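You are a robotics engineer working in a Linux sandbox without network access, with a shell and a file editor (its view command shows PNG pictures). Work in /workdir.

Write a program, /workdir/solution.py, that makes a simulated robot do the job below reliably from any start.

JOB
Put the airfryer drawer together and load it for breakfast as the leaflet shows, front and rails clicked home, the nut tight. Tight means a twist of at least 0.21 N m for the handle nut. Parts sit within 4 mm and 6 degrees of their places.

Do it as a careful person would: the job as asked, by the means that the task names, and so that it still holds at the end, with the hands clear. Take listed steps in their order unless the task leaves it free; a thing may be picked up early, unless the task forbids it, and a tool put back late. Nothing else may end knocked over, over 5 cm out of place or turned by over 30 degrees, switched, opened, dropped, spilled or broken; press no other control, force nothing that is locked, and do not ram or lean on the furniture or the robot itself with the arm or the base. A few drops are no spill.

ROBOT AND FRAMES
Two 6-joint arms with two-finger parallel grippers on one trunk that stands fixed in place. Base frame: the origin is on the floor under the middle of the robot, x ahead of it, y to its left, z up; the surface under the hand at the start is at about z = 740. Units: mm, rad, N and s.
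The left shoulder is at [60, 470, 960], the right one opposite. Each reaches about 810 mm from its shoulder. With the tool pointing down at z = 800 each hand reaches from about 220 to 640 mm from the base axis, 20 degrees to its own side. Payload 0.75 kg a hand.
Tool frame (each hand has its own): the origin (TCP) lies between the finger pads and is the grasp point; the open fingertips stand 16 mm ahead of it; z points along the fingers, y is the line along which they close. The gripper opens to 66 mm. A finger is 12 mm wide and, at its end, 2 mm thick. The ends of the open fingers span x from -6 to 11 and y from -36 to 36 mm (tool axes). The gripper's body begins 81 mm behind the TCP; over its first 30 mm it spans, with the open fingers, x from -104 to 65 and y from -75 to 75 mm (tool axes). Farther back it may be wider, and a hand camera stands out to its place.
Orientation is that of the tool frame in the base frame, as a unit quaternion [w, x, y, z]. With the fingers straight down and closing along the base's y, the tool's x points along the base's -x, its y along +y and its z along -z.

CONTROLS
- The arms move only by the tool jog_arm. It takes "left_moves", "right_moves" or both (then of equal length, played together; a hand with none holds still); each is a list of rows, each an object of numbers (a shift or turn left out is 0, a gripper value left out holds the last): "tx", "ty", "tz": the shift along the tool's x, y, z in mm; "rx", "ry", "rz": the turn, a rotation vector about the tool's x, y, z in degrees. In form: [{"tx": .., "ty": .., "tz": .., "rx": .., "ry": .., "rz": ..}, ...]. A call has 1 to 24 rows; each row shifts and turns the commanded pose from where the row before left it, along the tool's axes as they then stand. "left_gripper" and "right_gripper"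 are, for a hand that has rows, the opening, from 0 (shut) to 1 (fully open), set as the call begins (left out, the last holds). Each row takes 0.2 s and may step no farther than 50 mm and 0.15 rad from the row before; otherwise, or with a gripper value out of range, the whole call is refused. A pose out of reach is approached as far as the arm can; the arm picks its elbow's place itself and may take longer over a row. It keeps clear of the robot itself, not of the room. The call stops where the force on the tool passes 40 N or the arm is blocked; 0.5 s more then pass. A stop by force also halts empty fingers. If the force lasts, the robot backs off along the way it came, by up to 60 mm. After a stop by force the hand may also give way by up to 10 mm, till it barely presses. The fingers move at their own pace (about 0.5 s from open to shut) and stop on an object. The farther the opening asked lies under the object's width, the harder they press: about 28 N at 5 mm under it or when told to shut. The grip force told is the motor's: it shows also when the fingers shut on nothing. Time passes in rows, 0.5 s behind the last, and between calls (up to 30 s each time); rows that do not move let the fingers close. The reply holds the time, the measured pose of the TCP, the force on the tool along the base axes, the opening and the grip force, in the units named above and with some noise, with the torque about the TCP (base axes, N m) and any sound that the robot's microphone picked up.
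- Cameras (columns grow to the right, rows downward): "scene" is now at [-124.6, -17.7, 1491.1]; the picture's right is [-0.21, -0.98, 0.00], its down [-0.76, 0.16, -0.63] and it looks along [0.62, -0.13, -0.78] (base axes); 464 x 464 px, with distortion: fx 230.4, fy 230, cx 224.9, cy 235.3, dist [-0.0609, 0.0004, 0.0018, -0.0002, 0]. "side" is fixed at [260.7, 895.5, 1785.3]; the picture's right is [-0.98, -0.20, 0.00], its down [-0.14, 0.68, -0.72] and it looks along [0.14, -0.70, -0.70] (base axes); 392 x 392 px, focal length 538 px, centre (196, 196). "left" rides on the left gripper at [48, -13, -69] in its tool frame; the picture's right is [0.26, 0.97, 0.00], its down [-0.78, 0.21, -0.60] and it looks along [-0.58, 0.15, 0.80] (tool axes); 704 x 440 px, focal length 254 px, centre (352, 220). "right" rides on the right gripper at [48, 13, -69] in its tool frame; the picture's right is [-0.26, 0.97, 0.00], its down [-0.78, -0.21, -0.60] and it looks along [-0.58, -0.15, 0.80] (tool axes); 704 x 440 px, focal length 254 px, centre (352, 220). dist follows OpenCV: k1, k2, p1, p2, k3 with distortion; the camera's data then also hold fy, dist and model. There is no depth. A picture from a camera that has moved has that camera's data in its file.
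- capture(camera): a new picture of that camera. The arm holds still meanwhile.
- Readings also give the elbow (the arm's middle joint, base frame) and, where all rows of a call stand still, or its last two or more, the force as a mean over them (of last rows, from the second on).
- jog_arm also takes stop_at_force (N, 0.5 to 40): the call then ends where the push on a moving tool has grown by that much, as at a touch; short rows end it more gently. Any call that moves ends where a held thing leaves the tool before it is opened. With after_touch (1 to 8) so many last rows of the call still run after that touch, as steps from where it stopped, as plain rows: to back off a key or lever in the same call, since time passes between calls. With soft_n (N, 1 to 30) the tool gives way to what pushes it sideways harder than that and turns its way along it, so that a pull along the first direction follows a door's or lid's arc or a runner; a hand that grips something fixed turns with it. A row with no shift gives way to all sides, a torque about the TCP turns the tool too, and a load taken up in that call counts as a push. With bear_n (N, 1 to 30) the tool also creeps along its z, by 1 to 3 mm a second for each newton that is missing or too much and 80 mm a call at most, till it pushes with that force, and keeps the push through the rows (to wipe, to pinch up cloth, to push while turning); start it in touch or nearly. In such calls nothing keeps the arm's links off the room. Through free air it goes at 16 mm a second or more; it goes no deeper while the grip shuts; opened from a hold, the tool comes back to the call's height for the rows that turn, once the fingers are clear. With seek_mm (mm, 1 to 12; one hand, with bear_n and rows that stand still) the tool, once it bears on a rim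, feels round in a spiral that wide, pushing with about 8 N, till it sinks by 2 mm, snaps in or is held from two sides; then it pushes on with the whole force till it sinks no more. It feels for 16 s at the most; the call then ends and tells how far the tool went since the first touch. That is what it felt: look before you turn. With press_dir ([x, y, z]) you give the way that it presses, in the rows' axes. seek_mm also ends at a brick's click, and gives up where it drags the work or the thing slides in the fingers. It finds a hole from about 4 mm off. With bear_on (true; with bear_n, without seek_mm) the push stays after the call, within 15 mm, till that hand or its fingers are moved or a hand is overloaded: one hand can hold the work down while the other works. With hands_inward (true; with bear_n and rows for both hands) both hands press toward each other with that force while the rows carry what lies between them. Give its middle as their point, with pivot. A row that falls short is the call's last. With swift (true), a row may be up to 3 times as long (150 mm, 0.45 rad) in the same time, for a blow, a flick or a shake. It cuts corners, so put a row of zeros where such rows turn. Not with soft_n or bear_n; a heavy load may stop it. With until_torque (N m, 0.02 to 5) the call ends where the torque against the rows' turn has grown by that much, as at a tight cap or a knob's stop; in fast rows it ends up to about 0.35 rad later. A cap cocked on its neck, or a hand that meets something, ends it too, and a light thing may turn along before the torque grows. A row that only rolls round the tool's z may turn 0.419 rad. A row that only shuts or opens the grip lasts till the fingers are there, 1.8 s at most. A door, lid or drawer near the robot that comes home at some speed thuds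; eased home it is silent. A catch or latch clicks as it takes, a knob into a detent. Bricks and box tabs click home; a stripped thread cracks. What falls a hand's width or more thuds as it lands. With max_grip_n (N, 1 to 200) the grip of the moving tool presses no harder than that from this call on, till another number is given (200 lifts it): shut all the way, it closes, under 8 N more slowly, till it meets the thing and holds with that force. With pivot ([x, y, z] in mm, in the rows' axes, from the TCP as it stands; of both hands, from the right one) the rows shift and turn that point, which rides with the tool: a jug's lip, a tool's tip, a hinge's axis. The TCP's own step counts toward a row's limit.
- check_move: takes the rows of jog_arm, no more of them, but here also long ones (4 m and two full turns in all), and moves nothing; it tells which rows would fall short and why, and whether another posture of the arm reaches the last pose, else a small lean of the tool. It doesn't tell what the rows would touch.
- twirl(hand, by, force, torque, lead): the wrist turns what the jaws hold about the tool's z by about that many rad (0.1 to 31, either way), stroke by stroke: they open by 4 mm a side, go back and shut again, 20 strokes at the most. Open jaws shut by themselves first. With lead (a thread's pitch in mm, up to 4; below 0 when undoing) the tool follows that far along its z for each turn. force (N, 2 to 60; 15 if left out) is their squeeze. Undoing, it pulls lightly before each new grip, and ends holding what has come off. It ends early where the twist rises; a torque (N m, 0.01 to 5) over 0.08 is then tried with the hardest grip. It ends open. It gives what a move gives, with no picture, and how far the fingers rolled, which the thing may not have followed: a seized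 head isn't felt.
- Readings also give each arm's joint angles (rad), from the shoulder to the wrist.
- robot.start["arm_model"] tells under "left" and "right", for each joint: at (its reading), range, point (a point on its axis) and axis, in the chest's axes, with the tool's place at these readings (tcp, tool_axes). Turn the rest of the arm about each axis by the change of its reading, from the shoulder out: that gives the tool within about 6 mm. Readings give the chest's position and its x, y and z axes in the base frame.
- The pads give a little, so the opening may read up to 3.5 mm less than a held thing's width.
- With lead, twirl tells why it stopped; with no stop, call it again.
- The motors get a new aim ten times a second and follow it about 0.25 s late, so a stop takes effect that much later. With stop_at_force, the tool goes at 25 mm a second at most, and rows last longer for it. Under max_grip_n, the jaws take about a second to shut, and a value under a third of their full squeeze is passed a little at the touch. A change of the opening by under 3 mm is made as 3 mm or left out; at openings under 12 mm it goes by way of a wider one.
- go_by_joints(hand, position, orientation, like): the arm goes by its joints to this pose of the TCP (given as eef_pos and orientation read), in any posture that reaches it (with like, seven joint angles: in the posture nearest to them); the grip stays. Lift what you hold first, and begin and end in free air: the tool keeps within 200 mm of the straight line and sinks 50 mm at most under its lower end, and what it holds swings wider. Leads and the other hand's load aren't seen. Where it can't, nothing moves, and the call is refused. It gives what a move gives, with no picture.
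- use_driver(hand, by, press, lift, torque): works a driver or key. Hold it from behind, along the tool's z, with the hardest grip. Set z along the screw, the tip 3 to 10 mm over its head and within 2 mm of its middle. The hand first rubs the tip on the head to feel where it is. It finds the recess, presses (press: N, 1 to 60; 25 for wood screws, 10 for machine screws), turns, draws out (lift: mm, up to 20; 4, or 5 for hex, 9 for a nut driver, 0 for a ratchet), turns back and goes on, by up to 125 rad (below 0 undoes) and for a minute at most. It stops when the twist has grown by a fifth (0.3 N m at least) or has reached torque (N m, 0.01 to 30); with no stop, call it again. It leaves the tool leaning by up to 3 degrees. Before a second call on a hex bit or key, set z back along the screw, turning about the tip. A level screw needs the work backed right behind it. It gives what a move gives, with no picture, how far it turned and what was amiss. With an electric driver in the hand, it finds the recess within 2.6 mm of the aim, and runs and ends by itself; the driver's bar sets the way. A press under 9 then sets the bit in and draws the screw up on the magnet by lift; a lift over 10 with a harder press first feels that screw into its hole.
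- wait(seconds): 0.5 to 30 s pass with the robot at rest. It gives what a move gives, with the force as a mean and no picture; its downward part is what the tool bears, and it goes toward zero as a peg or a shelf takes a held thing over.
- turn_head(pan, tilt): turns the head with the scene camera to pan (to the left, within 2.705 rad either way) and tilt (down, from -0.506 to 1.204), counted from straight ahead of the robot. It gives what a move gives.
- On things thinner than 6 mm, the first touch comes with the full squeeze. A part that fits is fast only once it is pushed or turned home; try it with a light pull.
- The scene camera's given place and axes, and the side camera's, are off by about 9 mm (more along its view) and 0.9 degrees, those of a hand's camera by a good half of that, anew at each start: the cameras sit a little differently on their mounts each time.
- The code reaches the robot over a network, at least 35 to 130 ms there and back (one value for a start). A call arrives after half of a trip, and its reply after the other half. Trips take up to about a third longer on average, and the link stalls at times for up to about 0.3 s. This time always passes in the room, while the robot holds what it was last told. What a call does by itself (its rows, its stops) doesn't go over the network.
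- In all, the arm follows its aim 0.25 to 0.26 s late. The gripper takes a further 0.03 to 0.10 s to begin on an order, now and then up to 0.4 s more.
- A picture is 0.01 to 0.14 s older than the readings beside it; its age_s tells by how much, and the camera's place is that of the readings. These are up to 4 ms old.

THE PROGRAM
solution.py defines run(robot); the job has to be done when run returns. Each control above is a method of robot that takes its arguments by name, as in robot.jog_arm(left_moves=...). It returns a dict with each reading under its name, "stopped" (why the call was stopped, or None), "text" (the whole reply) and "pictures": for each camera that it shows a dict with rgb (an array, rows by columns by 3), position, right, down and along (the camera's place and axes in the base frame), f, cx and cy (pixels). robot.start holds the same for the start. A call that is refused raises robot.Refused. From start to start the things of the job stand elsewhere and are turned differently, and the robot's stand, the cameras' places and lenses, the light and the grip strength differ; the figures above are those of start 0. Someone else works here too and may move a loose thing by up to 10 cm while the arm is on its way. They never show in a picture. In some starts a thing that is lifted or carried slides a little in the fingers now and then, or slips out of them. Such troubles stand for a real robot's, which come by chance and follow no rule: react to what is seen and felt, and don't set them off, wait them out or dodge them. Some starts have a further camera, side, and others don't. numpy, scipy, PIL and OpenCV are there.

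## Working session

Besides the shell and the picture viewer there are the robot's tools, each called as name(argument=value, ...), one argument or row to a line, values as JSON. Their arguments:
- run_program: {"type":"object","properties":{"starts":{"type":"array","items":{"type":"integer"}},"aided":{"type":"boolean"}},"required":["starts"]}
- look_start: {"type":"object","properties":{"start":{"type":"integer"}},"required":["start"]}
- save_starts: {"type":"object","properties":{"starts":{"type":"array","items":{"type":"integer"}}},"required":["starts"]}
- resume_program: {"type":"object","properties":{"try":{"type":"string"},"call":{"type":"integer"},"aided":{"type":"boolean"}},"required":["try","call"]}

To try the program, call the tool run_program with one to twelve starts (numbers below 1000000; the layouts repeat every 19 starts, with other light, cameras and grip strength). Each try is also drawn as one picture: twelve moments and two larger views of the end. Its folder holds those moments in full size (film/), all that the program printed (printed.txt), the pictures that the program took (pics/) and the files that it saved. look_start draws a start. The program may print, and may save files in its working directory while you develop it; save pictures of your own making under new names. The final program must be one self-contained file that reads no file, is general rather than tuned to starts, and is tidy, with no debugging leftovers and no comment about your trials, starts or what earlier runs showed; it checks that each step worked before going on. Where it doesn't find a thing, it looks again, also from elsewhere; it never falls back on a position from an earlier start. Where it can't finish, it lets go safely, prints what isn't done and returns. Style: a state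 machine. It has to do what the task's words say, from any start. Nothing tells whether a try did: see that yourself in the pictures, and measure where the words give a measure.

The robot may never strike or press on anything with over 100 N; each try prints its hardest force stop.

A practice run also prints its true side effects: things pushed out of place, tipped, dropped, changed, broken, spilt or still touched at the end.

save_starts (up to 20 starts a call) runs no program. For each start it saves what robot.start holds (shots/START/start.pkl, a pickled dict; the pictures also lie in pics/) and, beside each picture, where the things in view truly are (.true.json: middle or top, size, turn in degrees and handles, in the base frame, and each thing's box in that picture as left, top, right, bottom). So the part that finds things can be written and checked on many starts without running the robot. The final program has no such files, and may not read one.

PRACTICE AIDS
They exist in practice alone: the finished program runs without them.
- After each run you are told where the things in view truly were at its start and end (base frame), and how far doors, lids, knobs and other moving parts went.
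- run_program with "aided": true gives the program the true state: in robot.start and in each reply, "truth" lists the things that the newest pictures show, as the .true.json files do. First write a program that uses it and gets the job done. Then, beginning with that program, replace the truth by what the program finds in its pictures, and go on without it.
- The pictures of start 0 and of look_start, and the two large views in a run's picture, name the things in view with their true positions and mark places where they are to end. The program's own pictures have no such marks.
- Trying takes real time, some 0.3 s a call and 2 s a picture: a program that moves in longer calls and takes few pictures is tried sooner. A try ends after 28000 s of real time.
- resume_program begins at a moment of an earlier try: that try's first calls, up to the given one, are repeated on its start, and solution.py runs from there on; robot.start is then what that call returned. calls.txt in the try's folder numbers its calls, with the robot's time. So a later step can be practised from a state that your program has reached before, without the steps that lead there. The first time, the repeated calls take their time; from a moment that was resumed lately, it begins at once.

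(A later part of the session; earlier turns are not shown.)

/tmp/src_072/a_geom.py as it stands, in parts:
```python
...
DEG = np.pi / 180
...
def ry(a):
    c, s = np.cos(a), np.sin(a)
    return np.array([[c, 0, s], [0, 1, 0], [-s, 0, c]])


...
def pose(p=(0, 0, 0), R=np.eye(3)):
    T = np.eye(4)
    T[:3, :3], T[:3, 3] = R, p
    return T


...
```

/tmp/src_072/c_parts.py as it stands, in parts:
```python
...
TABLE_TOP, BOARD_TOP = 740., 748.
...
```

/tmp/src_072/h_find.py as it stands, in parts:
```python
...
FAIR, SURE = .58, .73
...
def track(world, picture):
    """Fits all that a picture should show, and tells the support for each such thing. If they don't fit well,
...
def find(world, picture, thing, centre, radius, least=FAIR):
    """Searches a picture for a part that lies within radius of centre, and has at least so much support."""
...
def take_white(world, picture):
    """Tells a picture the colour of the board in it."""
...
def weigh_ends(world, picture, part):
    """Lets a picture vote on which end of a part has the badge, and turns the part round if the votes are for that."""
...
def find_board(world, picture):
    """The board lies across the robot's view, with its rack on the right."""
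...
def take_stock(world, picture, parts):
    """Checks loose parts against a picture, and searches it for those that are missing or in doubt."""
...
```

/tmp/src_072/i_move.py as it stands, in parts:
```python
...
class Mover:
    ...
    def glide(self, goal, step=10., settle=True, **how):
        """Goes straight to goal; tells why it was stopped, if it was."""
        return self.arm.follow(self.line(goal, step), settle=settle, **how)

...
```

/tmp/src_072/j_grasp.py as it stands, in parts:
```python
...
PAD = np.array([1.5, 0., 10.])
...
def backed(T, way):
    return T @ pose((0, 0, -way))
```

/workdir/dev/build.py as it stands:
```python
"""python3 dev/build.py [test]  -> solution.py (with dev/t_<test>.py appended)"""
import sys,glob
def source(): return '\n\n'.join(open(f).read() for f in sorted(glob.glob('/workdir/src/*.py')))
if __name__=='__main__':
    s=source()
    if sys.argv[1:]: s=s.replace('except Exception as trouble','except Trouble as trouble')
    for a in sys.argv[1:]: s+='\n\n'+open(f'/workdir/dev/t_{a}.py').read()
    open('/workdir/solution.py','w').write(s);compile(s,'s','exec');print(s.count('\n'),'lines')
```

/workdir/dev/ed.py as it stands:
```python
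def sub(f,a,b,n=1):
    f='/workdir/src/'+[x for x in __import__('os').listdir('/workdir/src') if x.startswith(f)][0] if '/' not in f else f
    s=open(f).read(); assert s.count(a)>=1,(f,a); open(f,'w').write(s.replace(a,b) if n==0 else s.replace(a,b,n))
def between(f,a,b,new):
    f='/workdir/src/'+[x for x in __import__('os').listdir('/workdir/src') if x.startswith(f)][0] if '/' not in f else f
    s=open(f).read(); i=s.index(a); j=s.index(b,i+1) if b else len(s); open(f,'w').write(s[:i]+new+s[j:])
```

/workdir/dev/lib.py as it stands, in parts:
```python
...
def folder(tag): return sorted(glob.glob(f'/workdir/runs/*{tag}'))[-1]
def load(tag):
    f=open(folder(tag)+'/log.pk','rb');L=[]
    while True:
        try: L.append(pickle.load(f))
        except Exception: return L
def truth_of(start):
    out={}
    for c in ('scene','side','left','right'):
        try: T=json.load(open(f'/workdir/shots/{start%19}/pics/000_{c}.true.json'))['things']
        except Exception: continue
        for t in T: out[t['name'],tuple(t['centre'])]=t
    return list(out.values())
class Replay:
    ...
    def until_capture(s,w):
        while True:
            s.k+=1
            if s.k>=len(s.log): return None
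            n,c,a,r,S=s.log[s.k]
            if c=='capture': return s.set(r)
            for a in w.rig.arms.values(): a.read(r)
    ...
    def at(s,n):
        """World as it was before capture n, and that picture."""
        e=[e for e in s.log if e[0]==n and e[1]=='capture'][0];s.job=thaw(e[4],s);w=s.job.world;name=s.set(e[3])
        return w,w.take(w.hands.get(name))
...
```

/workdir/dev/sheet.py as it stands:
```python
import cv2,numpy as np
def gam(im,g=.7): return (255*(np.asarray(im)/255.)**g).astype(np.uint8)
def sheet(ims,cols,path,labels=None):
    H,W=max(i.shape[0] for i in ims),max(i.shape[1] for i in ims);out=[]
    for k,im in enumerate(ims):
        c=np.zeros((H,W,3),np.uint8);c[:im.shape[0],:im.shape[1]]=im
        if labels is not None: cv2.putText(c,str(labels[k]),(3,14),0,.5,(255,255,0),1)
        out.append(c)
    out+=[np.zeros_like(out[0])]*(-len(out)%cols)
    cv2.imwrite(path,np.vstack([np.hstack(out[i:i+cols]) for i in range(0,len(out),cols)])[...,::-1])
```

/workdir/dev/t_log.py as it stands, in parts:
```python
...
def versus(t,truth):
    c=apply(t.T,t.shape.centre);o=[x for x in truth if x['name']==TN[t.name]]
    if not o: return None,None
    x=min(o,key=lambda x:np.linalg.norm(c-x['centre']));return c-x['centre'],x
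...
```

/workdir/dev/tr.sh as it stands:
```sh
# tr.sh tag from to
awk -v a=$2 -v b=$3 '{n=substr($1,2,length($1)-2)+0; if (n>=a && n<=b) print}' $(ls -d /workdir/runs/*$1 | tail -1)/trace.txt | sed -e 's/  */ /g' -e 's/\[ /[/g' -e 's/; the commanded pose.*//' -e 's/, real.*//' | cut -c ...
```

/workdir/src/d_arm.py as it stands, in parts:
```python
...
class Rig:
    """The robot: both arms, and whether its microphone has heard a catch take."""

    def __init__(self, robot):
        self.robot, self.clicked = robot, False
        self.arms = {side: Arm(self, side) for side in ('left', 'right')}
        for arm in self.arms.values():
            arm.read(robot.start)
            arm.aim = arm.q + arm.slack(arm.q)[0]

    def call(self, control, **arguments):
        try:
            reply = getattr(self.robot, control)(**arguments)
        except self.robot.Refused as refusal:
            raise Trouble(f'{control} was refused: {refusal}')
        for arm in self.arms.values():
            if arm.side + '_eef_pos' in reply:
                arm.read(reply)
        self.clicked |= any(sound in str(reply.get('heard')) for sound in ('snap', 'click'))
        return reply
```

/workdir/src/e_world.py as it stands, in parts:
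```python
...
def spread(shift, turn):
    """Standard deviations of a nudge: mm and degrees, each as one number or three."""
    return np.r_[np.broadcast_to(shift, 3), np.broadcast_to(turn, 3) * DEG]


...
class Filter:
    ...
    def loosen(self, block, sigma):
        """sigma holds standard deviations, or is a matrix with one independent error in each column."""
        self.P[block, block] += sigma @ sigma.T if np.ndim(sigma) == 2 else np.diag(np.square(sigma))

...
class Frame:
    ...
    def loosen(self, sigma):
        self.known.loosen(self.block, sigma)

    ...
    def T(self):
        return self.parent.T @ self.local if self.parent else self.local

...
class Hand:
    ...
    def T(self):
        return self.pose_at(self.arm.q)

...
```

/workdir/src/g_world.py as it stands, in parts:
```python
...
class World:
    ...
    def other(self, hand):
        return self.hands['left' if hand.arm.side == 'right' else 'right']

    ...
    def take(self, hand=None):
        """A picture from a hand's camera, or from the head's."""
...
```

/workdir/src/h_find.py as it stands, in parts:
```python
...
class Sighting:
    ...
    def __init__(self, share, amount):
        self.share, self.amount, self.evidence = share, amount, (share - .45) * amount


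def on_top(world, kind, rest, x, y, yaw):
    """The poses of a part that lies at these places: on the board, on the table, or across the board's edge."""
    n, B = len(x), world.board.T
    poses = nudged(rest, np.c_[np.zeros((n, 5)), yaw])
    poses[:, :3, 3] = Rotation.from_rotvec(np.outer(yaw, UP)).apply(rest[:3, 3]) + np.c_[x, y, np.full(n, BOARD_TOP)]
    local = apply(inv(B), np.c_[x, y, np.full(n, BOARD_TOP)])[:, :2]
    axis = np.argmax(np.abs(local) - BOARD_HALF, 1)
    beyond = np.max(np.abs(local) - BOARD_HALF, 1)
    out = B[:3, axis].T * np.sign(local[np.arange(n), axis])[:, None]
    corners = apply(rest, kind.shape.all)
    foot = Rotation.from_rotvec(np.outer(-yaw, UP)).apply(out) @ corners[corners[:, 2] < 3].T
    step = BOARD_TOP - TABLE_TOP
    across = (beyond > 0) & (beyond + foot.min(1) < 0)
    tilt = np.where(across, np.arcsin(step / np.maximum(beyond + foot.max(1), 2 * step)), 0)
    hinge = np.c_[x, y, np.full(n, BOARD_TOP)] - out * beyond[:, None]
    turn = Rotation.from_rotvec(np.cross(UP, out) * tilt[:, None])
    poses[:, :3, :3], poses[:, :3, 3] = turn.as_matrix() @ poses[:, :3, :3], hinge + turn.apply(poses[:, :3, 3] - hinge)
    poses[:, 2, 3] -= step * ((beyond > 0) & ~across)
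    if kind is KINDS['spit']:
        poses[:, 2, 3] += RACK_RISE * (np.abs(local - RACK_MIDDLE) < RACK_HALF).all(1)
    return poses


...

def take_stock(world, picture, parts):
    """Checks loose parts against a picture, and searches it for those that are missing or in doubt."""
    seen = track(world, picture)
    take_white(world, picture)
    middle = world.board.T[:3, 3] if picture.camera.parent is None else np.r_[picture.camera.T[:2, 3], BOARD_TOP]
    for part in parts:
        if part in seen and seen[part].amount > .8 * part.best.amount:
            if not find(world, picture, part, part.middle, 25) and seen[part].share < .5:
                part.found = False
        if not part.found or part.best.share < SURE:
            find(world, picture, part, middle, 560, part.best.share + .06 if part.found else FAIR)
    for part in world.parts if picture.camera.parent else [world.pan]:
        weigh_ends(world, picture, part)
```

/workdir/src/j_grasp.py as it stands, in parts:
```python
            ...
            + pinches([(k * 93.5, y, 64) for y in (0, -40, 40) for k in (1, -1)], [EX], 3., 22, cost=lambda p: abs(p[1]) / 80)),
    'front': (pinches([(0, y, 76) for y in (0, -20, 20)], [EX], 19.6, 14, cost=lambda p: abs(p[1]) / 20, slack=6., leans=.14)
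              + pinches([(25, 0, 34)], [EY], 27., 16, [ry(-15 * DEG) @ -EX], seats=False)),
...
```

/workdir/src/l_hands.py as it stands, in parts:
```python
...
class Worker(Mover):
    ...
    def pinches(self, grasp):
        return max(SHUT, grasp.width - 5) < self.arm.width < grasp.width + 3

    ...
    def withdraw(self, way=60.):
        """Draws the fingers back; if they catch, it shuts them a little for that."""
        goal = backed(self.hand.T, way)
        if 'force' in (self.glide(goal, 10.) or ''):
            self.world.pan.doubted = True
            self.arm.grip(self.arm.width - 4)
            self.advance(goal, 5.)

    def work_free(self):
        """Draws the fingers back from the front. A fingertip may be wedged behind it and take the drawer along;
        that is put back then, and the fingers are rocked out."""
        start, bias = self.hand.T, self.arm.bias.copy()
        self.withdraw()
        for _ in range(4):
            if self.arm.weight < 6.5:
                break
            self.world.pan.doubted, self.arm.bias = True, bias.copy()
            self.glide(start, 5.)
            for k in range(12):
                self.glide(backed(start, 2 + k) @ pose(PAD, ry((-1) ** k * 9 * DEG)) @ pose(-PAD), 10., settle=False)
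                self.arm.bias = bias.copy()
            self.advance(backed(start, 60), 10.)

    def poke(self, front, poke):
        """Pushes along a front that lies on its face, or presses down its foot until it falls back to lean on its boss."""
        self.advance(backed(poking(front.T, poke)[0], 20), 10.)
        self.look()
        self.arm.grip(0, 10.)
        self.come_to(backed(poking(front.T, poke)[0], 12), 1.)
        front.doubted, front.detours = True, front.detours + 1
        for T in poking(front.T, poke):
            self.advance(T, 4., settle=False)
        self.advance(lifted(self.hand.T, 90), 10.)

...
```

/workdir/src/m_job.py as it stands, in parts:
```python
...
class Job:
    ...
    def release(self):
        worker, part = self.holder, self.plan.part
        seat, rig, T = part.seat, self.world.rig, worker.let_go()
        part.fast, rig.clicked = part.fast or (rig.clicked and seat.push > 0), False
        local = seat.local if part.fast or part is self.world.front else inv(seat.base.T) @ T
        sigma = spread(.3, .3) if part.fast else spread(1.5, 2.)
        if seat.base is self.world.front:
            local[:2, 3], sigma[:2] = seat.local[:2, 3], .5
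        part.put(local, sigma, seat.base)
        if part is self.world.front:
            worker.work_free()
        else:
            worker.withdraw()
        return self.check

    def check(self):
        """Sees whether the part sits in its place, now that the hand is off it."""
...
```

```bash
cd /workdir/dev; export OMP_NUM_THREADS=1 OPENBLAS_NUM_THREADS=1 PYTHONPATH=.:$PYTHONPATH; cat > tmp.py <<'E'
from lib import *
R=Replay('073_start533')
for n,c,a,r,S in R.log:
    if 205<=n<=232:
        t={x['name'][-6:]:(x['centre'],x['yaw'],x['tilt']) for x in r.get('truth',[]) if x['name'] in('fryer pan','drawer front')}
        print(n,c,*([np.round(r['right_eef_pos']), r['right_grip_width'], np.round(r['right_wrist_force'])] if 'right_eef_pos' in r else []), t, r.get('heard'))
E
python3 tmp.py | cut -c1-230; sh tr.sh 073_start533 205 260 160
```

```text
205 start [ 504. -109.  842.] 19.5 [ 4.  5. -1.] {'er pan': ([452.0, -32.0, 790.0], -58.0, 0), ' front': ([510.0, -125.0, 800.0], -58.0, 0)} None
206 jog_arm [ 506. -111.  842.] 25.3 [ 4.  4. -1.] {'er pan': ([452.0, -31.0, 789.0], -58.0, 0), ' front': ([510.0, -125.0, 800.0], -58.0, 0)} None
207 jog_arm [ 493. -123.  884.] 25.3 [ -5.  -5. -12.] {'er pan': ([441.0, -46.0, 824.0], -59.0, 5), ' front': ([496.0, -139.0, 844.0], -59.0, 5)} None
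208 jog_arm [ 512. -109.  861.] 25.6 [ 3.  3. 11.] {'er pan': ([441.0, -53.0, 789.0], -59.0, 0), ' front': ([499.0, -147.0, 804.0], -59.0, 3)} pop
209 jog_arm [ 515. -110.  860.] 25.6 [-5. -6. 16.] {'er pan': ([441.0, -53.0, 789.0], -59.0, 0), ' front': ([499.0, -147.0, 804.0], -59.0, 3)} None
210 jog_arm [ 509. -109.  862.] 25.3 [7. 6. 5.] {'er pan': ([441.0, -53.0, 790.0], -59.0, 0), ' front': ([500.0, -147.0, 804.0], -59.0, 3)} None
211 jog_arm [ 514. -110.  861.] 25.3 [-8. -6.  7.] {'er pan': ([441.0, -53.0, 790.0], -59.0, 0), ' front': ([499.0, -147.0, 804.0], -59.0, 3)} None
212 jog_arm [ 509. -109.  862.] 25.3 [8. 6. 4.] {'er pan': ([441.0, -53.0, 790.0], -59.0, 0), ' front': ([500.0, -147.0, 804.0], -59.0, 3)} None
213 jog_arm [ 514. -111.  861.] 25.3 [-8. -6.  5.] {'er pan': ([441.0, -53.0, 790.0], -59.0, 0), ' front': ([499.0, -147.0, 804.0], -59.0, 3)} None
214 jog_arm [ 508. -110.  862.] 25.3 [9. 7. 4.] {'er pan': ([441.0, -53.0, 790.0], -59.0, 0), ' front': ([499.0, -147.0, 804.0], -59.0, 3)} None
215 jog_arm [ 513. -112.  861.] 25.3 [-10.  -9.   2.] {'er pan': ([441.0, -53.0, 790.0], -59.0, 0), ' front': ([499.0, -147.0, 804.0], -59.0, 3)} None
216 jog_arm [ 507. -110.  862.] 25.6 [8. 6. 3.] {'er pan': ([441.0, -53.0, 790.0], -59.0, 0), ' front': ([499.0, -147.0, 804.0], -59.0, 3)} None
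217 jog_arm [ 511. -112.  861.] 25.3 [-9. -8.  4.] {'er pan': ([441.0, -53.0, 790.0], -59.0, 0), ' front': ([499.0, -147.0, 804.0], -59.0, 3)} None
218 jog_arm [ 507. -111.  862.] 25.3 [9. 8. 2.] {'er pan': ([441.0, -53.0, 790.0], -59.0, 0), ' front': ([499.0, -147.0, 804.0], -59.0, 3)} None
219 jog_arm [ 510. -114.  861.] 25.3 [-12. -10.   2.] {'er pan': ([441.0, -53.0, 790.0], -59.0, 0), ' front': ([499.0, -147.0, 804.0], -59.0, 3)} None
220 jog_arm [ 508. -113.  862.] 25.3 [10.  8.  0.] {'er pan': ([441.0, -53.0, 790.0], -59.0, 0), ' front': ([499.0, -147.0, 804.0], -59.0, 3)} None
221 jog_arm [ 499. -120.  902.] 25.3 [ 4.  3. -0.] {'er pan': ([441.0, -53.0, 790.0], -59.0, 0), ' front': ([499.0, -147.0, 804.0], -59.0, 3)} None
222 capture {'er pan': ([441.0, -53.0, 790.0], -59.0, 0), ' front': ([499.0, -147.0, 804.0], -59.0, 3)} None
223 capture {'er pan': ([441.0, -53.0, 790.0], -59.0, 0), ' front': ([499.0, -147.0, 804.0], -59.0, 3)} None
224 jog_arm [ 499. -120.  903.] 25.3 [ 4.  3. -1.] {'er pan': ([441.0, -53.0, 790.0], -59.0, 0), ' front': ([499.0, -147.0, 804.0], -59.0, 3)} None
225 jog_arm [ 499. -119.  903.] 25.3 [ 4.  2. -1.] {'er pan': ([441.0, -53.0, 790.0], -59.0, 0), ' front': ([499.0, -147.0, 804.0], -59.0, 3)} None
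226 jog_arm [ 499. -120.  903.] 40.3 [-2. -1. -1.] {'er pan': ([441.0, -53.0, 790.0], -59.0, 0), ' front': ([499.0, -147.0, 804.0], -59.0, 3)} None
227 jog_arm [ 419. -245.  849.] 40.3 [ 2.  0. -0.] {'er pan': ([441.0, -53.0, 790.0], -59.0, 0), ' front': ([499.0, -147.0, 804.0], -59.0, 3)} None
228 capture {'er pan': ([441.0, -53.0, 790.0], -59.0, 0), ' front': ([499.0, -147.0, 804.0], -59.0, 3)} None
229 jog_arm [ 414. -225.  789.] 40.3 [ 1.  2. -2.] {'er pan': ([441.0, -53.0, 790.0], -59.0, 0), ' front': ([499.0, -147.0, 804.0], -59.0, 3)} None
230 capture {'er pan': ([441.0, -53.0, 790.0], -59.0, 0), ' front': ([499.0, -147.0, 804.0], -59.0, 3)} None
231 jog_arm [ 413. -226.  784.] 40.3 [-4. -4. -1.] {'er pan': ([441.0, -53.0, 790.0], -59.0, 0), ' front': ([499.0, -147.0, 804.0], -59.0, 3)} None
232 jog_arm [ 413. -225.  784.] 40.3 [-4. -3. -0.] {'er pan': ([441.0, -53.0, 790.0], -59.0, 0), ' front': ([499.0, -147.0, 804.0], -59.0, 3)} None
[205] == release (0 s
[208] jog_arm: None pop
[221] == check (340 s
[222] look l board:0.84/53 pan:0.69/68 front:0.85/33 plate:0.62/38 rail:0.74/27 
[223] look r pan:0.73/38 front:0.79/64 
[223] sits front [0.5 0.4 0.5] rot[-0.9 0.8 0.4]
[223] == fetch handle cost 1.1 right lean 10 at [32. 0. 9.] final (340 s
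[228] look r board:0.83/32 pan:0.55/33 front:0.73/68 plate:0.80/29 handle:0.78/73 
[230] look r pan:0.39/28 front:0.77/61 handle:0.80/106 
[234] closed 24.0 [-0.4 0. 1.1] rot[0. -0.1 0. ]
[236] look r front:0.42/31 nut:0.83/26 handle:0.77/103 seat [-13.1 -97.3 -39.7] rot[4.2 -1.7 -30.6] grip [-0.4 0.4 0.7] rot[-1.6 -1.5 1.1] w24.0
[236] == fit_in handle (367 s
[238] look r board:0.86/37 front:0.32/36 handle:0.78/106 seat [7.4 2.7 44.4] rot[0.6 -0.3 0.4] grip [-0.5 0.4 0.8] rot[-1.8 -1.6 1.4] w24.0
[238] vagueness 1.30
[238] == insert (372 s
[242] look r board:0.85/36 pan:0.51/27 front:0.34/36 handle:0.77/106 seat [0.5 -1.5 37.7] rot[0.3 -0.1 0. ] grip [-0.5 0.3 0.8] rot[-1.8 -1.6 1.4] w24.0
[247] sink 35:1.3,-0.5,-1.6 32:1.1,-0.3,0.7 29:1.4,0.4,0.6 26:1.8,0.9,2.2 22:2.6,1.7,5.6
[248] look r board:0.85/33 pan:0.78/28 front:0.51/44 handle:0.79/106 seat [-3.4 -7.3 28.7] rot[2.4 0.6 -3. ] grip [-0.8 0.2 1. ] rot[-2. -0.1 1.3] w24.0
[249] == insert (386 s
[253] look r board:0.85/34 pan:0.79/29 front:0.69/44 handle:0.79/106 seat [-1. -1.9 33. ] rot[-0.3 -0. -0.1] grip [-0.8 0.2 1. ] rot[-2. -0.2 1.3] w24.0
[254] sink 30:-0.4,1.5,3.8
[255] look r board:0.85/34 pan:0.77/29 front:0.67/44 handle:0.79/106 seat [-0.9 -0. 33.9] rot[0.4 -0.1 -0.3] grip [-0.8 0.2 1. ] rot[-2. -0.2 1.2] w24.0
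[256] seek [[1.4, 4.8, -5.1]]
[258] look r board:0.85/31 pan:0.74/27 front:0.62/46 handle:0.73/106 seat [-1.3 7.4 28.4] rot[0.4 9.7 -3.2] grip [-2.7 0.2 2.4] rot[-0.1 9.2 -0. ] w24.0
[259] == insert (413 s
[260] JUDGE 14/14 seen, worst 479.9 handle[1 13 30]y-2t11 plate[-169 253 -4]y-35t0 mould[-238 18 -4]y0t0 mould[-348 162 -4]y0t0 mould[-239 181 -4]y0t0
```

```bash
cd /workdir/runs; grep -h -o "None [a-z, ]*$" */trace.txt | sort | uniq -c; grep -n "pop" */trace.txt | cut -c1-120; cd ../dev; sh tr.sh 056_start444 266 290 170; sh tr.sh 052_start413 247 262 170
```

```text
      2 None pop
    407 None snap
      2 None thud, thud
      1 None thud, thud, thud, thud
052_start413/trace.txt:107:[253]    jog_arm: stopped in row 3 (right hand): the force on the tool passed its limit at 40
056_start444/trace.txt:116:[276]    jog_arm: None pop
073_start533/trace.txt:2:[208]    jog_arm: None pop
[266] jog_arm: None snap
[268] look r front:0.79/81 seat [-1.7 -0.3 -0.2] rot[0.4 -0. -1.4] grip [3.8 0.2 3. ] rot[0.7 0.3 -0. ] w19.5
[269] look l board:0.85/49 pan:0.72/91 front:0.82/39 plate:0.76/58 handle:0.80/27 seat [0.4 0.5 0.1] rot[0.3 -0.5 -0.5]
[269] == release (470 s
[271] == check (476 s
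[272] look l board:0.74/56 pan:0.44/94 front:0.44/50 plate:0.67/57 handle:0.80/27 
[273] look r front:0.56/90 
[273] sits front [0.1 0.3 0.2] rot[-0.1 0.1 0.2]
[273] == fetch handle cost 0.1 right lean 0 at [32. 0. 9.] final (476 s
[276] jog_arm: None pop
[279] look r board:0.80/28 pan:0.28/42 front:0.27/99 handle:0.79/76 
[281] look r pan:0.17/26 front:0.24/32 nut:0.82/34 handle:0.81/120 
[288] closed 23.8 [0.9 -0. -0.5] rot[-0. 0.1 0. ]
[290] look r front:0.33/26 nut:0.81/35 handle:0.80/113 grip [1.5 0. -0.5] rot[-0.4 -0.7 0.1] w23.8
[290] == fit_in handle (517 s
[248] look r front:0.82/80 seat [-3.5 -3. -3.1] rot[0.5 0.5 -0.1] grip [1.7 -0.7 3.3] rot[-3.5 -2.9 -0.2] w19.8
[249] look l board:0.82/33 pan:0.79/52 front:0.79/38 mould:0.72/44 seat [1.8 -2.5 -2.6] rot[-1.3 1.1 -1.8]
[249] == push_home (437 s
[249] == release (437 s
[251] jog_arm: stopped in row 10 (right hand): the force on the tool passed its limit at 40 N (the readings are from after th 
[253] jog_arm: stopped in row 3 (right hand): the force on the tool passed its limit at 40 N (the readings are from after the pop
[253] !! release: the right hand was stopped: stopped in row 3 (right hand): the force on the tool passed its limit at 40 N (the readings are from after the stop)
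[253] == recover (445 s
[254] == search pan (448 s
[259] look r board:0.79/65 pan:0.25/66 front:0.18/30 mould:0.63/26 rail:0.78/31 
[259] == fetch front cost 5.2 right tilt -20 at [0. 0. 76.] final (463 s
[262] look r board:0.85/36 pan:0.78/40 front:0.80/75 
```

```bash
cd /workdir/dev; export OMP_NUM_THREADS=1 OPENBLAS_NUM_THREADS=1 PYTHONPATH=.:$PYTHONPATH; cat > tmp.py <<'E'
from ed import *
between('l_','    def work_free(self):','    def poke(self','''    def work_free(self):
        """Draws the fingers a little off the front. A fingertip that is wedged behind it would take the drawer along,
        so they rock as long as they bear a weight."""
        goal, bias = backed(self.hand.T, 18), self.arm.bias.copy()
        for tilt in [0] + [10, -10] * 15:
            self.glide(goal @ pose(PAD, ry(tilt * DEG)) @ pose(-PAD), 6.)
            self.arm.bias = bias.copy()
            if self.arm.weight < 5.5:
                return
            self.world.pan.doubted = True

''')
sub('m_',"""        if part is self.world.front:
            worker.work_free()
        else:
            worker.withdraw()
""","""        if part is self.world.front:
            worker.work_free()
        worker.withdraw()
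        if rig.popped and part.fast:
            part.fast = False
            part.loosen(spread(2.5, 2.5))
""")
sub('m_',"part.fast, rig.clicked = part.fast or (rig.clicked and seat.push > 0), False","part.fast, rig.clicked, rig.popped = part.fast or (rig.clicked and seat.push > 0), False, False")
sub('d_','''whether its microphone has heard a catch take."""''','''whether its microphone has heard a catch take, or let go."""''')
sub('d_',"self.robot, self.clicked = robot, False","self.robot, self.clicked, self.popped = robot, False, False")
sub('d_',"""for sound in ('snap', 'click'))
""","""for sound in ('snap', 'click'))
        self.popped |= 'pop' in str(reply.get('heard'))
""")
E
python3 tmp.py; python3 build.py log
```

```text
3260 lines
```

resume_program(
  try="072_start533",
  call=205,
  aided=true,
)

```text
start 533: the program ran to its end; ended at 398 s after 56 calls; force stops 0; side effects: fry handle is still touched; picture: runs/074_start533/film.png
truly, at the start (base frame, mm): fryer pan middle [545.0, -61.0, 789.0], turned -90.0 degrees; drawer handle middle [415.0, -230.0, 757.0], turned -90.0 degrees; crisper plate middle [559.0, 236.0, 773.0], turned 88.0 degrees; teal egg mould middle [330.0, 223.0, 768.0], turned 18.0 degrees; orange egg mould middle [330.0, 355.0, 768.0], turned 148.0 degrees; orange egg mould middle [406.0, 274.0, 768.0], turned -96.0 degrees; teal egg mould middle [504.0, 490.0, 760.0], turned 124.0 degrees; sausage spit middle [486.0, -355.0, 763.0], turned -90.0 degrees; sausage spit middle [486.0, -395.0, 763.0], turned -90.0 degrees; sausage spit middle [486.0, -435.0, 763.0], turned -90.0 degrees; sausage spit middle [486.0, -475.0, 763.0], turned -90.0 degrees; drawer front middle [550.0, -254.0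, 790.0], turned -90.0 degrees; handle nut middle [371.0, -212.0, 755.0], turned -100.0 degrees; notched rail middle [415.0, -50.0, 761.0], turned -90.0 degrees; notched rail middle [363.0, -50.0, 761.0], turned -90.0 degrees; white kitchen board middle [490.0, -70.0, 755.0], turned -90.0 degrees
truly, at the end (base frame, mm): fryer pan middle [451.0, -39.0, 789.0], turned -59.0 degrees; drawer handle middle [529.0, -175.0, 836.0], turned -60.0 degrees; crisper plate middle [559.0, 236.0, 773.0], turned 88.0 degrees; teal egg mould middle [330.0, 223.0, 768.0], turned 18.0 degrees; orange egg mould middle [330.0, 355.0, 768.0], turned 148.0 degrees; orange egg mould middle [406.0, 274.0, 768.0], turned -96.0 degrees; teal egg mould middle [504.0, 490.0, 760.0], turned 124.0 degrees; sausage spit middle [486.0, -355.0, 763.0], turned -90.0 degrees; sausage spit middle [486.0, -395.0, 763.0], turned -90.0 degrees; sausage spit middle [486.0, -435.0, 763.0], turned -90.0 degrees; sausage spit middle [486.0, -475.0, 763.0], turned -90.0 degrees; drawer front middle [507.0, -134.0, 800.0], turned -59.0 degrees; handle nut middle [371.0, -212.0, 755.0], turned -100.0 degrees; notched rail middle [344.0, -361.0, 761.0], turned -89.0 degrees; notched rail middle [623.0, -445.0, 761.0], turned -93.0 degrees; white kitchen board middle [490.0, -70.0, 755.0], turned -90.0 degrees
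JUDGE 14/14 seen, worst 465.0 handle[ 0 -3 24]y-1t12 plate[-169  234   -4]y-33t0 mould[-230   -5   -4]y0t0 mould[-344  135   -4]y0t0 mould[-235  159   -4]y0t0
calls 261 clock 398 real 74 cpu 15 troubles 0
```

```bash
cd /workdir/dev; export OMP_NUM_THREADS=1 OPENBLAS_NUM_THREADS=1 PYTHONPATH=.:$PYTHONPATH; cat > tmp.py <<'E'
from lib import *
R=Replay('074_start533')
for n,c,a,r,S in R.log:
    if 205<=n<=222:
        t={x['name'][-6:]:(x['centre'],x['yaw'],x['tilt']) for x in r.get('truth',[]) if x['name'] in('fryer pan','drawer front')}
        print(n,c,*([np.round(r['right_eef_pos']), r['right_grip_width'], np.round(r['right_wrist_force'])] if 'right_eef_pos' in r else []), t, r.get('heard'))
E
python3 tmp.py | cut -c1-230; sh tr.sh 074_start533 205 261 160
```

```text
205 start [ 504. -109.  842.] 19.5 [ 5.  5. -0.] {'er pan': ([452.0, -32.0, 790.0], -58.0, 0), ' front': ([510.0, -125.0, 800.0], -58.0, 0)} None
206 jog_arm [ 506. -111.  842.] 25.3 [ 3.  4. -2.] {'er pan': ([452.0, -31.0, 789.0], -58.0, 0), ' front': ([510.0, -125.0, 800.0], -58.0, 0)} None
207 jog_arm [ 501. -116.  847.] 25.6 [ -1.   0. -10.] {'er pan': ([449.0, -36.0, 792.0], -60.0, 2), ' front': ([504.0, -131.0, 806.0], -60.0, 2)} None
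208 jog_arm [ 507. -116.  856.] 25.3 [14. 14. -2.] {'er pan': ([451.0, -39.0, 789.0], -59.0, 0), ' front': ([507.0, -134.0, 800.0], -59.0, 0)} None
209 jog_arm [ 506. -118.  921.] 25.3 [-11.  -9.  -4.] {'er pan': ([451.0, -39.0, 789.0], -59.0, 0), ' front': ([507.0, -134.0, 800.0], -59.0, 0)} None
210 capture {'er pan': ([451.0, -39.0, 789.0], -59.0, 0), ' front': ([507.0, -134.0, 800.0], -59.0, 0)} None
211 capture {'er pan': ([451.0, -39.0, 789.0], -59.0, 0), ' front': ([507.0, -134.0, 800.0], -59.0, 0)} None
212 jog_arm [ 507. -118.  922.] 25.3 [-5. -6. -2.] {'er pan': ([451.0, -39.0, 789.0], -59.0, 0), ' front': ([507.0, -134.0, 800.0], -59.0, 0)} None
213 jog_arm [ 507. -118.  922.] 25.3 [-6. -4. -2.] {'er pan': ([451.0, -39.0, 789.0], -59.0, 0), ' front': ([507.0, -134.0, 800.0], -59.0, 0)} None
214 jog_arm [ 507. -118.  922.] 40.3 [-13. -11.  -4.] {'er pan': ([451.0, -39.0, 789.0], -59.0, 0), ' front': ([507.0, -134.0, 800.0], -59.0, 0)} None
215 jog_arm [ 423. -252.  846.] 40.3 [ 3.  2. -1.] {'er pan': ([451.0, -39.0, 789.0], -59.0, 0), ' front': ([507.0, -134.0, 800.0], -59.0, 0)} None
216 capture {'er pan': ([451.0, -39.0, 789.0], -59.0, 0), ' front': ([507.0, -134.0, 800.0], -59.0, 0)} None
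217 jog_arm [ 410. -234.  787.] 40.3 [-2. -2. -2.] {'er pan': ([451.0, -39.0, 789.0], -59.0, 0), ' front': ([507.0, -134.0, 800.0], -59.0, 0)} None
218 capture {'er pan': ([451.0, -39.0, 789.0], -59.0, 0), ' front': ([507.0, -134.0, 800.0], -59.0, 0)} None
219 jog_arm [ 412. -233.  783.] 40.3 [-6. -3. -0.] {'er pan': ([451.0, -39.0, 789.0], -59.0, 0), ' front': ([507.0, -134.0, 800.0], -59.0, 0)} None
220 jog_arm [ 411. -232.  782.] 40.3 [-2. -0. -1.] {'er pan': ([451.0, -39.0, 789.0], -59.0, 0), ' front': ([507.0, -134.0, 800.0], -59.0, 0)} None
221 jog_arm [ 411. -232.  782.] 40.3 [ 0.  0. -1.] {'er pan': ([451.0, -39.0, 789.0], -59.0, 0), ' front': ([507.0, -134.0, 800.0], -59.0, 0)} None
222 jog_arm [ 413. -226.  764.] 40.3 [ 3.  2. -2.] {'er pan': ([451.0, -39.0, 789.0], -59.0, 0), ' front': ([507.0, -134.0, 800.0], -59.0, 0)} None
[205] == release (0 s
[209] == check (321 s
[210] look l board:0.82/53 pan:0.75/70 front:0.85/33 plate:0.53/39 rail:0.70/27 
[211] look r board:0.82/27 front:0.73/69 
[211] sits front [0.5 -0.5 -0.1] rot[-0.1 1.1 0.1]
[211] == fetch handle cost 1.2 right lean 10 at [32. 0. 9.] final (321 s
[216] look r board:0.82/34 handle:0.80/72 rail:0.67/51 
[218] look r nut:0.83/34 handle:0.78/111 rail:0.75/47 
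[225] closed 24.0 [0.2 0. -0.5] rot[0. 0.1 -0. ]
[227] look r nut:0.84/30 handle:0.80/120 rail:0.75/28 seat [-1.4 -117.2 -26.5] rot[-1. -0.1 -30.9] grip [1. -0. 0.5] rot[-1.7 -0.1 -0.2] w24.0
[227] == fit_in handle (352 s
[229] look r board:0.82/38 front:0.51/104 handle:0.78/121 rail:0.60/26 rail:0.77/39 seat [1.7 -1.5 36.8] rot[0.5 -0.8 0.3] grip [1.1 0.1 0.1] rot[-1.7 0.3 0.1] 
[229] vagueness 0.68
[229] == insert (357 s
[233] look r board:0.82/38 front:0.59/76 handle:0.78/121 rail:0.77/32 seat [-1.8 0.6 36.9] rot[0.4 0.1 0.1] grip [1.1 0.1 0.1] rot[-1.7 0.4 0.1] w24.0
[237] look r board:0.81/38 front:0.60/82 handle:0.77/121 rail:0.78/29 seat [-1.8 -1.2 34.3] rot[0.1 0.1 0. ] grip [1. 0.1 0.1] rot[-1.7 0.4 0.1] w24.0
[239] look r board:0.83/38 front:0.61/83 handle:0.77/121 rail:0.78/29 seat [-1.7 -1.1 35.4] rot[0.1 0.1 0.1] grip [1. 0.1 0.2] rot[-1.7 0.4 0.1] w24.0
[242] sink 32:-0.4,1.7,1.4 29:-0.0,1.0,2.1 26:-0.2,1.1,5.0
[243] look r board:0.78/37 front:0.74/78 handle:0.77/121 rail:0.78/27 seat [-1.6 4.7 30.6] rot[-0.1 0.8 0.1] grip [1.1 0.1 0.2] rot[-1.8 0.3 0.1] w24.0
[244] == insert (376 s
[248] look r board:0.83/38 front:0.72/74 handle:0.78/121 rail:0.78/32 seat [-1.9 0.1 35.4] rot[0.3 0.3 0.2] grip [1.1 0.1 0.1] rot[-1.7 0.3 0.1] w24.0
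[251] look r board:0.85/38 front:0.74/89 handle:0.78/121 rail:0.77/33 seat [-0.8 -1.3 36.1] rot[-0.2 0.1 0. ] grip [1.1 0.1 0.1] rot[-1.7 0.3 0.1] w24.0
[255] sink 33:0.4,-1.0,-0.7 30:0.8,0.4,1.6 27:0.6,1.2,3.4 24:0.7,1.5,4.8
[256] look r board:0.84/36 front:0.75/92 handle:0.78/121 rail:0.78/29 seat [-0.6 0.6 30.5] rot[1.7 3.4 -0.3] grip [1.6 0.1 0.5] rot[-0.5 -2.9 0.2] w24.0
[257] jog_arm: stopped in row 8 (right hand): it sank and bears again, or is held from two sides
[257] seek [[-2.2, 0.3, -17.5]]
[259] look r board:0.85/25 front:0.73/95 handle:0.69/119 seat [-3.2 -0.6 19.5] rot[1.4 11.9 -0.5] grip [1.8 -0.2 1.7] rot[-0.9 -11.7 -0.3] w24.0
[260] == insert (398 s
[261] JUDGE 14/14 seen, worst 465.0 handle[0 -3 24]y-1t12 plate[-169 234 -4]y-33t0 mould[-230 -5 -4]y0t0 mould[-344 135 -4]y0t0 mould[-235 159 -4]y0t0
```

```bash
cd /workdir/dev; export OMP_NUM_THREADS=1 OPENBLAS_NUM_THREADS=1 PYTHONPATH=.:$PYTHONPATH; python3 - <<'E'
from ed import *
sub('j_',"pinches([(0, y, 76) for y in (0, -20, 20)]","pinches([(0, y, 77) for y in (0, -20, 20)]")
E
cat > surv.py <<'E'
"""surv.py k n : replays the surveys of logs (every n-th from k), prints what is found wrong and the support history"""
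from lib import *
import os,lib
def load_head(tag,most=60):
    f=open(folder(tag)+'/log.pk','rb');L=[]
    for _ in range(most):
        try: L.append(pickle.load(f))
        except Exception: break
    return L
lib.load=load_head
tags=[os.path.basename(d) for p in sys.argv[3:] for d in sorted(glob.glob(f'/workdir/runs/{p}*')) if os.path.exists(d+'/state_13.pk')]
for tag in tags[int(sys.argv[1])::int(sys.argv[2])]:
    t0=time.process_time();R=Replay(tag);s=int(tag.split('start')[1])
    end=int([l for l in open(folder(tag)+'/trace.txt') if '== find_ledge' in l or '== search' in l][0].split(']')[0][1:])
    truth=R.log[0][3].get('truth') or truth_of(s)
    try: w,p=R.at(13)
    except Exception as e: print(tag,'cannot',e);continue
    find_board(w,p);take_stock(w,p,[w.pan,w.front,w.nut,*w.moulds,*w.spits]);R.k=13;hist={t:[] for t in w.parts}
    while True:
        name=R.until_capture(w)
        if name is None or R.log[R.k][0]>end: break
        p=w.take(w.hands[name]);take_stock(w,p,w.parts)
    B=[t for t in truth if 'board' in t['name']];off=np.r_[w.board.T[:2,3]-B[0]['centre'][:2],0] if B else 0
    out=[]
    for t in w.parts:
        if not t.found: out.append(f'{t.name} MISSING');continue
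        d,x=versus(t,[dict(x,centre=x['centre']+off) for x in truth])
        if d is None or np.linalg.norm(d)>18: out.append(f'{t.name} OFF {d} {t.best.share:.2f}')
        elif t.best.share<.68: out.append(f'{t.name} weak {t.best.share:.2f}')
    print(tag,f'{time.process_time()-t0:.0f}s',out,flush=True)
E
python3 - <<'E'
from ed import *
sub('h_',"""    for part in parts:
        if part in seen and seen[part].amount > .8 * part.best.amount:
""","""    for part in parts:
        if part in seen:
            part.best.temper(seen[part])
        if part in seen and seen[part].amount > .8 * part.best.amount:
""")
sub('h_',"""(share - .45) * amount
""","""(share - .45) * amount

    def temper(self, other):
        \"\"\"Lowers the share by what another picture fails to bear out.\"\"\"
        self.share += min(0., other.share + .04 - self.share) * other.amount / (self.amount + other.amount)
""")
E
(timeout 560 python3 surv.py 0 2 072 071 068 > /tmp/s0.txt 2>&1 &) ; timeout 560 python3 surv.py 1 2 072 071 068 > /tmp/s1.txt 2>&1; sleep 5; cat /tmp/s0.txt /tmp/s1.txt | cut -c1-200
```

```text
072_start512 22s ['teal mould weak 0.67', 'handle weak 0.68']
072_start514 15s []
072_start516 19s ['rail weak 0.66']
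072_start518 17s []
072_start531 12s ['teal mould weak 0.67', 'teal mould weak 0.66']
072_start549 12s []
071_start500 14s ['teal mould weak 0.65', 'orange mould weak 0.65']
071_start502 12s ['teal mould weak 0.67']
071_start504 20s ['teal mould weak 0.61']
071_start506 16s ['pan weak 0.65', 'teal mould weak 0.67']
071_start508 14s ['teal mould weak 0.65']
071_start510 14s []
068_start1012 12s []
068_start214 12s ['teal mould weak 0.67']
068_start403 17s ['teal mould weak 0.65']
072_start513 22s []
072_start515 18s ['teal mould weak 0.66']
072_start517 20s []
072_start529 15s []
072_start533 13s []
072_start568 13s []
071_start501 13s []
071_start503 14s []
071_start505 12s []
071_start507 13s ['orange mould weak 0.67']
071_start509 19s ['teal mould weak 0.66']
071_start511 15s []
068_start1018 11s ['rail weak 0.64']
068_start313 12s []
068_start430 20s ['pan weak 0.66', 'teal mould weak 0.65', 'orange mould weak 0.68']
```

```bash
cd /workdir/dev; export OMP_NUM_THREADS=1 OPENBLAS_NUM_THREADS=1 PYTHONPATH=.:$PYTHONPATH; python3 - <<'E'
from ed import *
between('h_','    def temper(self','def on_top','''    def take_in(self, other):
        """Moves the share toward what another picture bears out; a chance view counts as a little better than it is."""
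        self.share += (other.share + .03 - self.share) * other.amount / (self.amount + other.amount)


''')
between('h_','def take_stock',None,'''def take_stock(world, picture, parts):
    """Checks loose parts against a picture, and searches it for those that are missing or poorly borne out.
    A part that is found at a new place is doubted until a second picture shows it there."""
    seen = track(world, picture)
    take_white(world, picture)
    middle = world.board.T[:3, 3] if picture.camera.parent is None else np.r_[picture.camera.T[:2, 3], BOARD_TOP]
    for part in parts:
        place = part.middle if part.found else np.inf
        if part in seen:
            part.best.take_in(seen[part])
            part.doubted &= seen[part].share < FAIR
            if seen[part].amount > .8 * part.best.amount and not find(world, picture, part, place, 25) and seen[part].share < .5:
                part.found = False
        if not part.found or part.best.share < SURE:
            find(world, picture, part, middle, 560, part.best.share + .06 if part.found else FAIR)
        part.doubted |= part.found and np.linalg.norm(part.middle - place) > 30
    for part in world.parts if picture.camera.parent else [world.pan]:
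        weigh_ends(world, picture, part)
''')
sub('/workdir/dev/surv.py',"        elif t.best.share<.68","        elif t.doubted: out.append(f'{t.name} doubted')\n        elif t.best.share<.65")
E
(timeout 570 python3 surv.py 0 2 072 071 068 066 065 > /tmp/s0.txt 2>&1 &) ; timeout 570 python3 surv.py 1 2 072 071 068 066 065 > /tmp/s1.txt 2>&1; sleep 5; cat /tmp/s0.txt /tmp/s1.txt | cut -c1-200 | grep -v "\[\]"; cat /tmp/s0.txt /tmp/s1.txt | wc -l
```

```text
072_start516 17s ['rail weak 0.62']
071_start500 17s ['orange mould weak 0.65']
071_start506 14s ['pan weak 0.65']
071_start510 12s ['handle doubted']
066_start437 16s ['teal mould weak 0.65']
071_start503 12s ['orange mould doubted']
068_start430 22s ['teal mould weak 0.65']
40bash: 24411 Killed                     timeout 570 python3 surv.py 1 2 072 071 068 066 065 > /tmp/s1.txt 2>&1
```

```bash
cd /workdir/dev; grep "^336" /tmp/mix.txt; cat mix.py | head -60; cp stop0.txt stop.txt; python3 build.py log; python3 lint.py | head -3; rm -rf /tmp/src_075; cp -r ../src /tmp/src_075
```

```text
336 58s worst 16  FAIL | plate 3l30(560,169,-51) | om 11l31(593,32,85) | rail 16r90>40(397,-182,-73) | rail 1r0(341,-509,89) | pull r10 (579,-148,-177)>(479,-28,-57) | !!y to put the handle in | !!tribute 'go_by_joints' | !!tribute 'go_by_joints'
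"""mix.py from to : the job's planning on layouts (0..18 true, above that mixed), with perfect hands"""
from lib import *
from lay import layout
Grasp.tilt=property(lambda g: round(float(np.arccos(-g.T[2,2].clip(-1,1))/DEG)))
class Dummy:
    Refused=ValueError
    start=pickle.load(open('/workdir/shots/0/start.pkl','rb'))
LAY=pickle.load(open('/tmp/lay.pk','rb')) if os.path.exists('/tmp/lay.pk') else [layout(s) for s in range(19)]
pickle.dump(LAY,open('/tmp/lay.pk','wb'));COSTS=[]
def board_of(L): x=[o for o in L if o['name']==TN['board']][0];return pose((*x['centre'][:2],748),rz(x['yaw']*DEG))
def place(w,t,c,yaw,k):
    rest=t.kind.rests[k][0];T=pose(R=rz(yaw))@rest;p=c-apply(T,t.shape.centre)+apply(T,t.kind.middle)
    return on_top(w,t.kind,rest,np.array([p[0]]),np.array([p[1]]),np.array([yaw]))[0]
def make(s,flat=.12):
    job=Sim(Dummy());w=job.world;g=np.random.default_rng(s)
    for h in w.hands.values(): h.arm.q=h.arm.solve(pose((450,-430*h.arm.sign,1150),ry(-80*DEG)@DOWN))
    B=board_of(LAY[s if s<19 else g.integers(19)]);w.board.put(B,np.zeros(6));count={}
    for t in sorted(w.parts,key=lambda t:t.name!='spit'):
        k=count[t.name]=count.get(t.name,-1)+1
        for it in range(500):
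            L=LAY[s if s<19 else 16 if t is w.front and it==0 and g.random()<flat*2 else g.integers(19)];X=[o for o in L if o['name']==TN[t.name]]
            x=X[k if s<19 or t.name=='spit' else g.integers(len(X))];M=B@inv(board_of(L));c=apply(M,x['centre']);yaw=x['yaw']*DEG+yaw_of(M)
            lying=int(x['tilt']>45)
            if s>=19 and t.name!='spit' and (abs(wrap(x['yaw']*DEG-yaw_of(board_of(L))))>.03 or it>20 or lying):
                c[:2]+=g.uniform(-15,15,2)*(1+it/50);c[0]=min(c[0],625);yaw=g.uniform(0,6.28) if t.name!='rail' else yaw+g.normal()*.1
            T=place(w,t,c,yaw,lying)
            if s<19 or t.name=='spit' or min(least_gap([(t.shape,T)],[(o.shape,o.T)],5,3) if o is not w.board else ground_gaps(t.shape.all,T[None],ground(apply(B,np.vstack(o.shape.corners[1:]))))[0]+30*lying*(t is w.front) for o in w.things)>=3: break
        t.put(T,np.zeros(6));t.best=Sighting(.8,50)
    if not COSTS: try_seats(w);COSTS.extend(p.seat.costs for p in w.leaflet)
    for p,c in zip(w.leaflet,COSTS): p.seat.costs=c
    job.out=[];job.state=job.decide;job.worst=0
    return job
def tell(p): return f"{p.part.name} {p.cost:.0f}{p.hand.arm.side[0]}{p.grasp.tilt}"+(f">{p.second.tilt}" if p.second else '')+('' if p.final else pp(p.target))
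class Sim(Job):
    def fetch(s):
        p=s.plan;s.worst=max(s.worst,p.cost)
        if p.cost>4 or not p.final: s.out.append(tell(p))
        if p.final: p.part.put(p.part.seat.local,np.zeros(6),p.part.seat.base);p.part.seated=True
        else: p.part.put(p.target,np.zeros(6));p.part.detours+=1;p.part.stuck=0
        return s.decide
    def drag(s):
        w=s.world;h,g,poses=plan_pull(w,s.way);s.drags+=1
        body=np.vstack([apply(inv(w.pan.T)@t.T,t.shape.all) for t in w.things if t is w.pan or t.rides_on(w.pan)])
        s.out+=['SHOVE '+t.name for t,pts in grounds(w,w.pan).items() if ground_gaps(body,poses,pts).min()<min(3,ground_gaps(body,w.pan.T[None],pts)[0]-2)]
        s.out.append(f'pull {h.arm.side[0]}{g.tilt} {pp(w.pan.T)}>{pp(poses[-1])}');w.pan.put(poses[-1],np.zeros(6));return s.decide
    def reach_nut(s): s.world.nut_tight=True;s.arranged=False;s.reluctance=SECOND_DRAG-2;s.out.append("NUT");return s.decide
    def inspect(s): s.out.insert(0,'OK');return None
    def finish(s): s.out.insert(0,'FAIL');return None
    def recover(s): return s.decide if s.troubles<3 else s.finish
def draw(w,im=None,col=None):
    if im is None: im=np.full((330,620,3),255,np.uint8)
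    for t in w.things:
        c=apply(t.T,t.shape.all)[:,:2];h=cv2.convexHull(np.c_[310-c[:,1]*.5,400-c[:,0]*.5].astype(np.int32));cv2.polylines(im,[h],True,col or (190,190,190),1)
    return im
if __name__=='__main__':
  ims=[]
  for s in eval(sys.argv[1]):
    job=make(s);t0=time.time();im=draw(job.world)
    while job.state:
        o=io.StringIO()
3269 lines
unused def run
attrs never read set()
longest [135, 135, 137, 140, 141]
```

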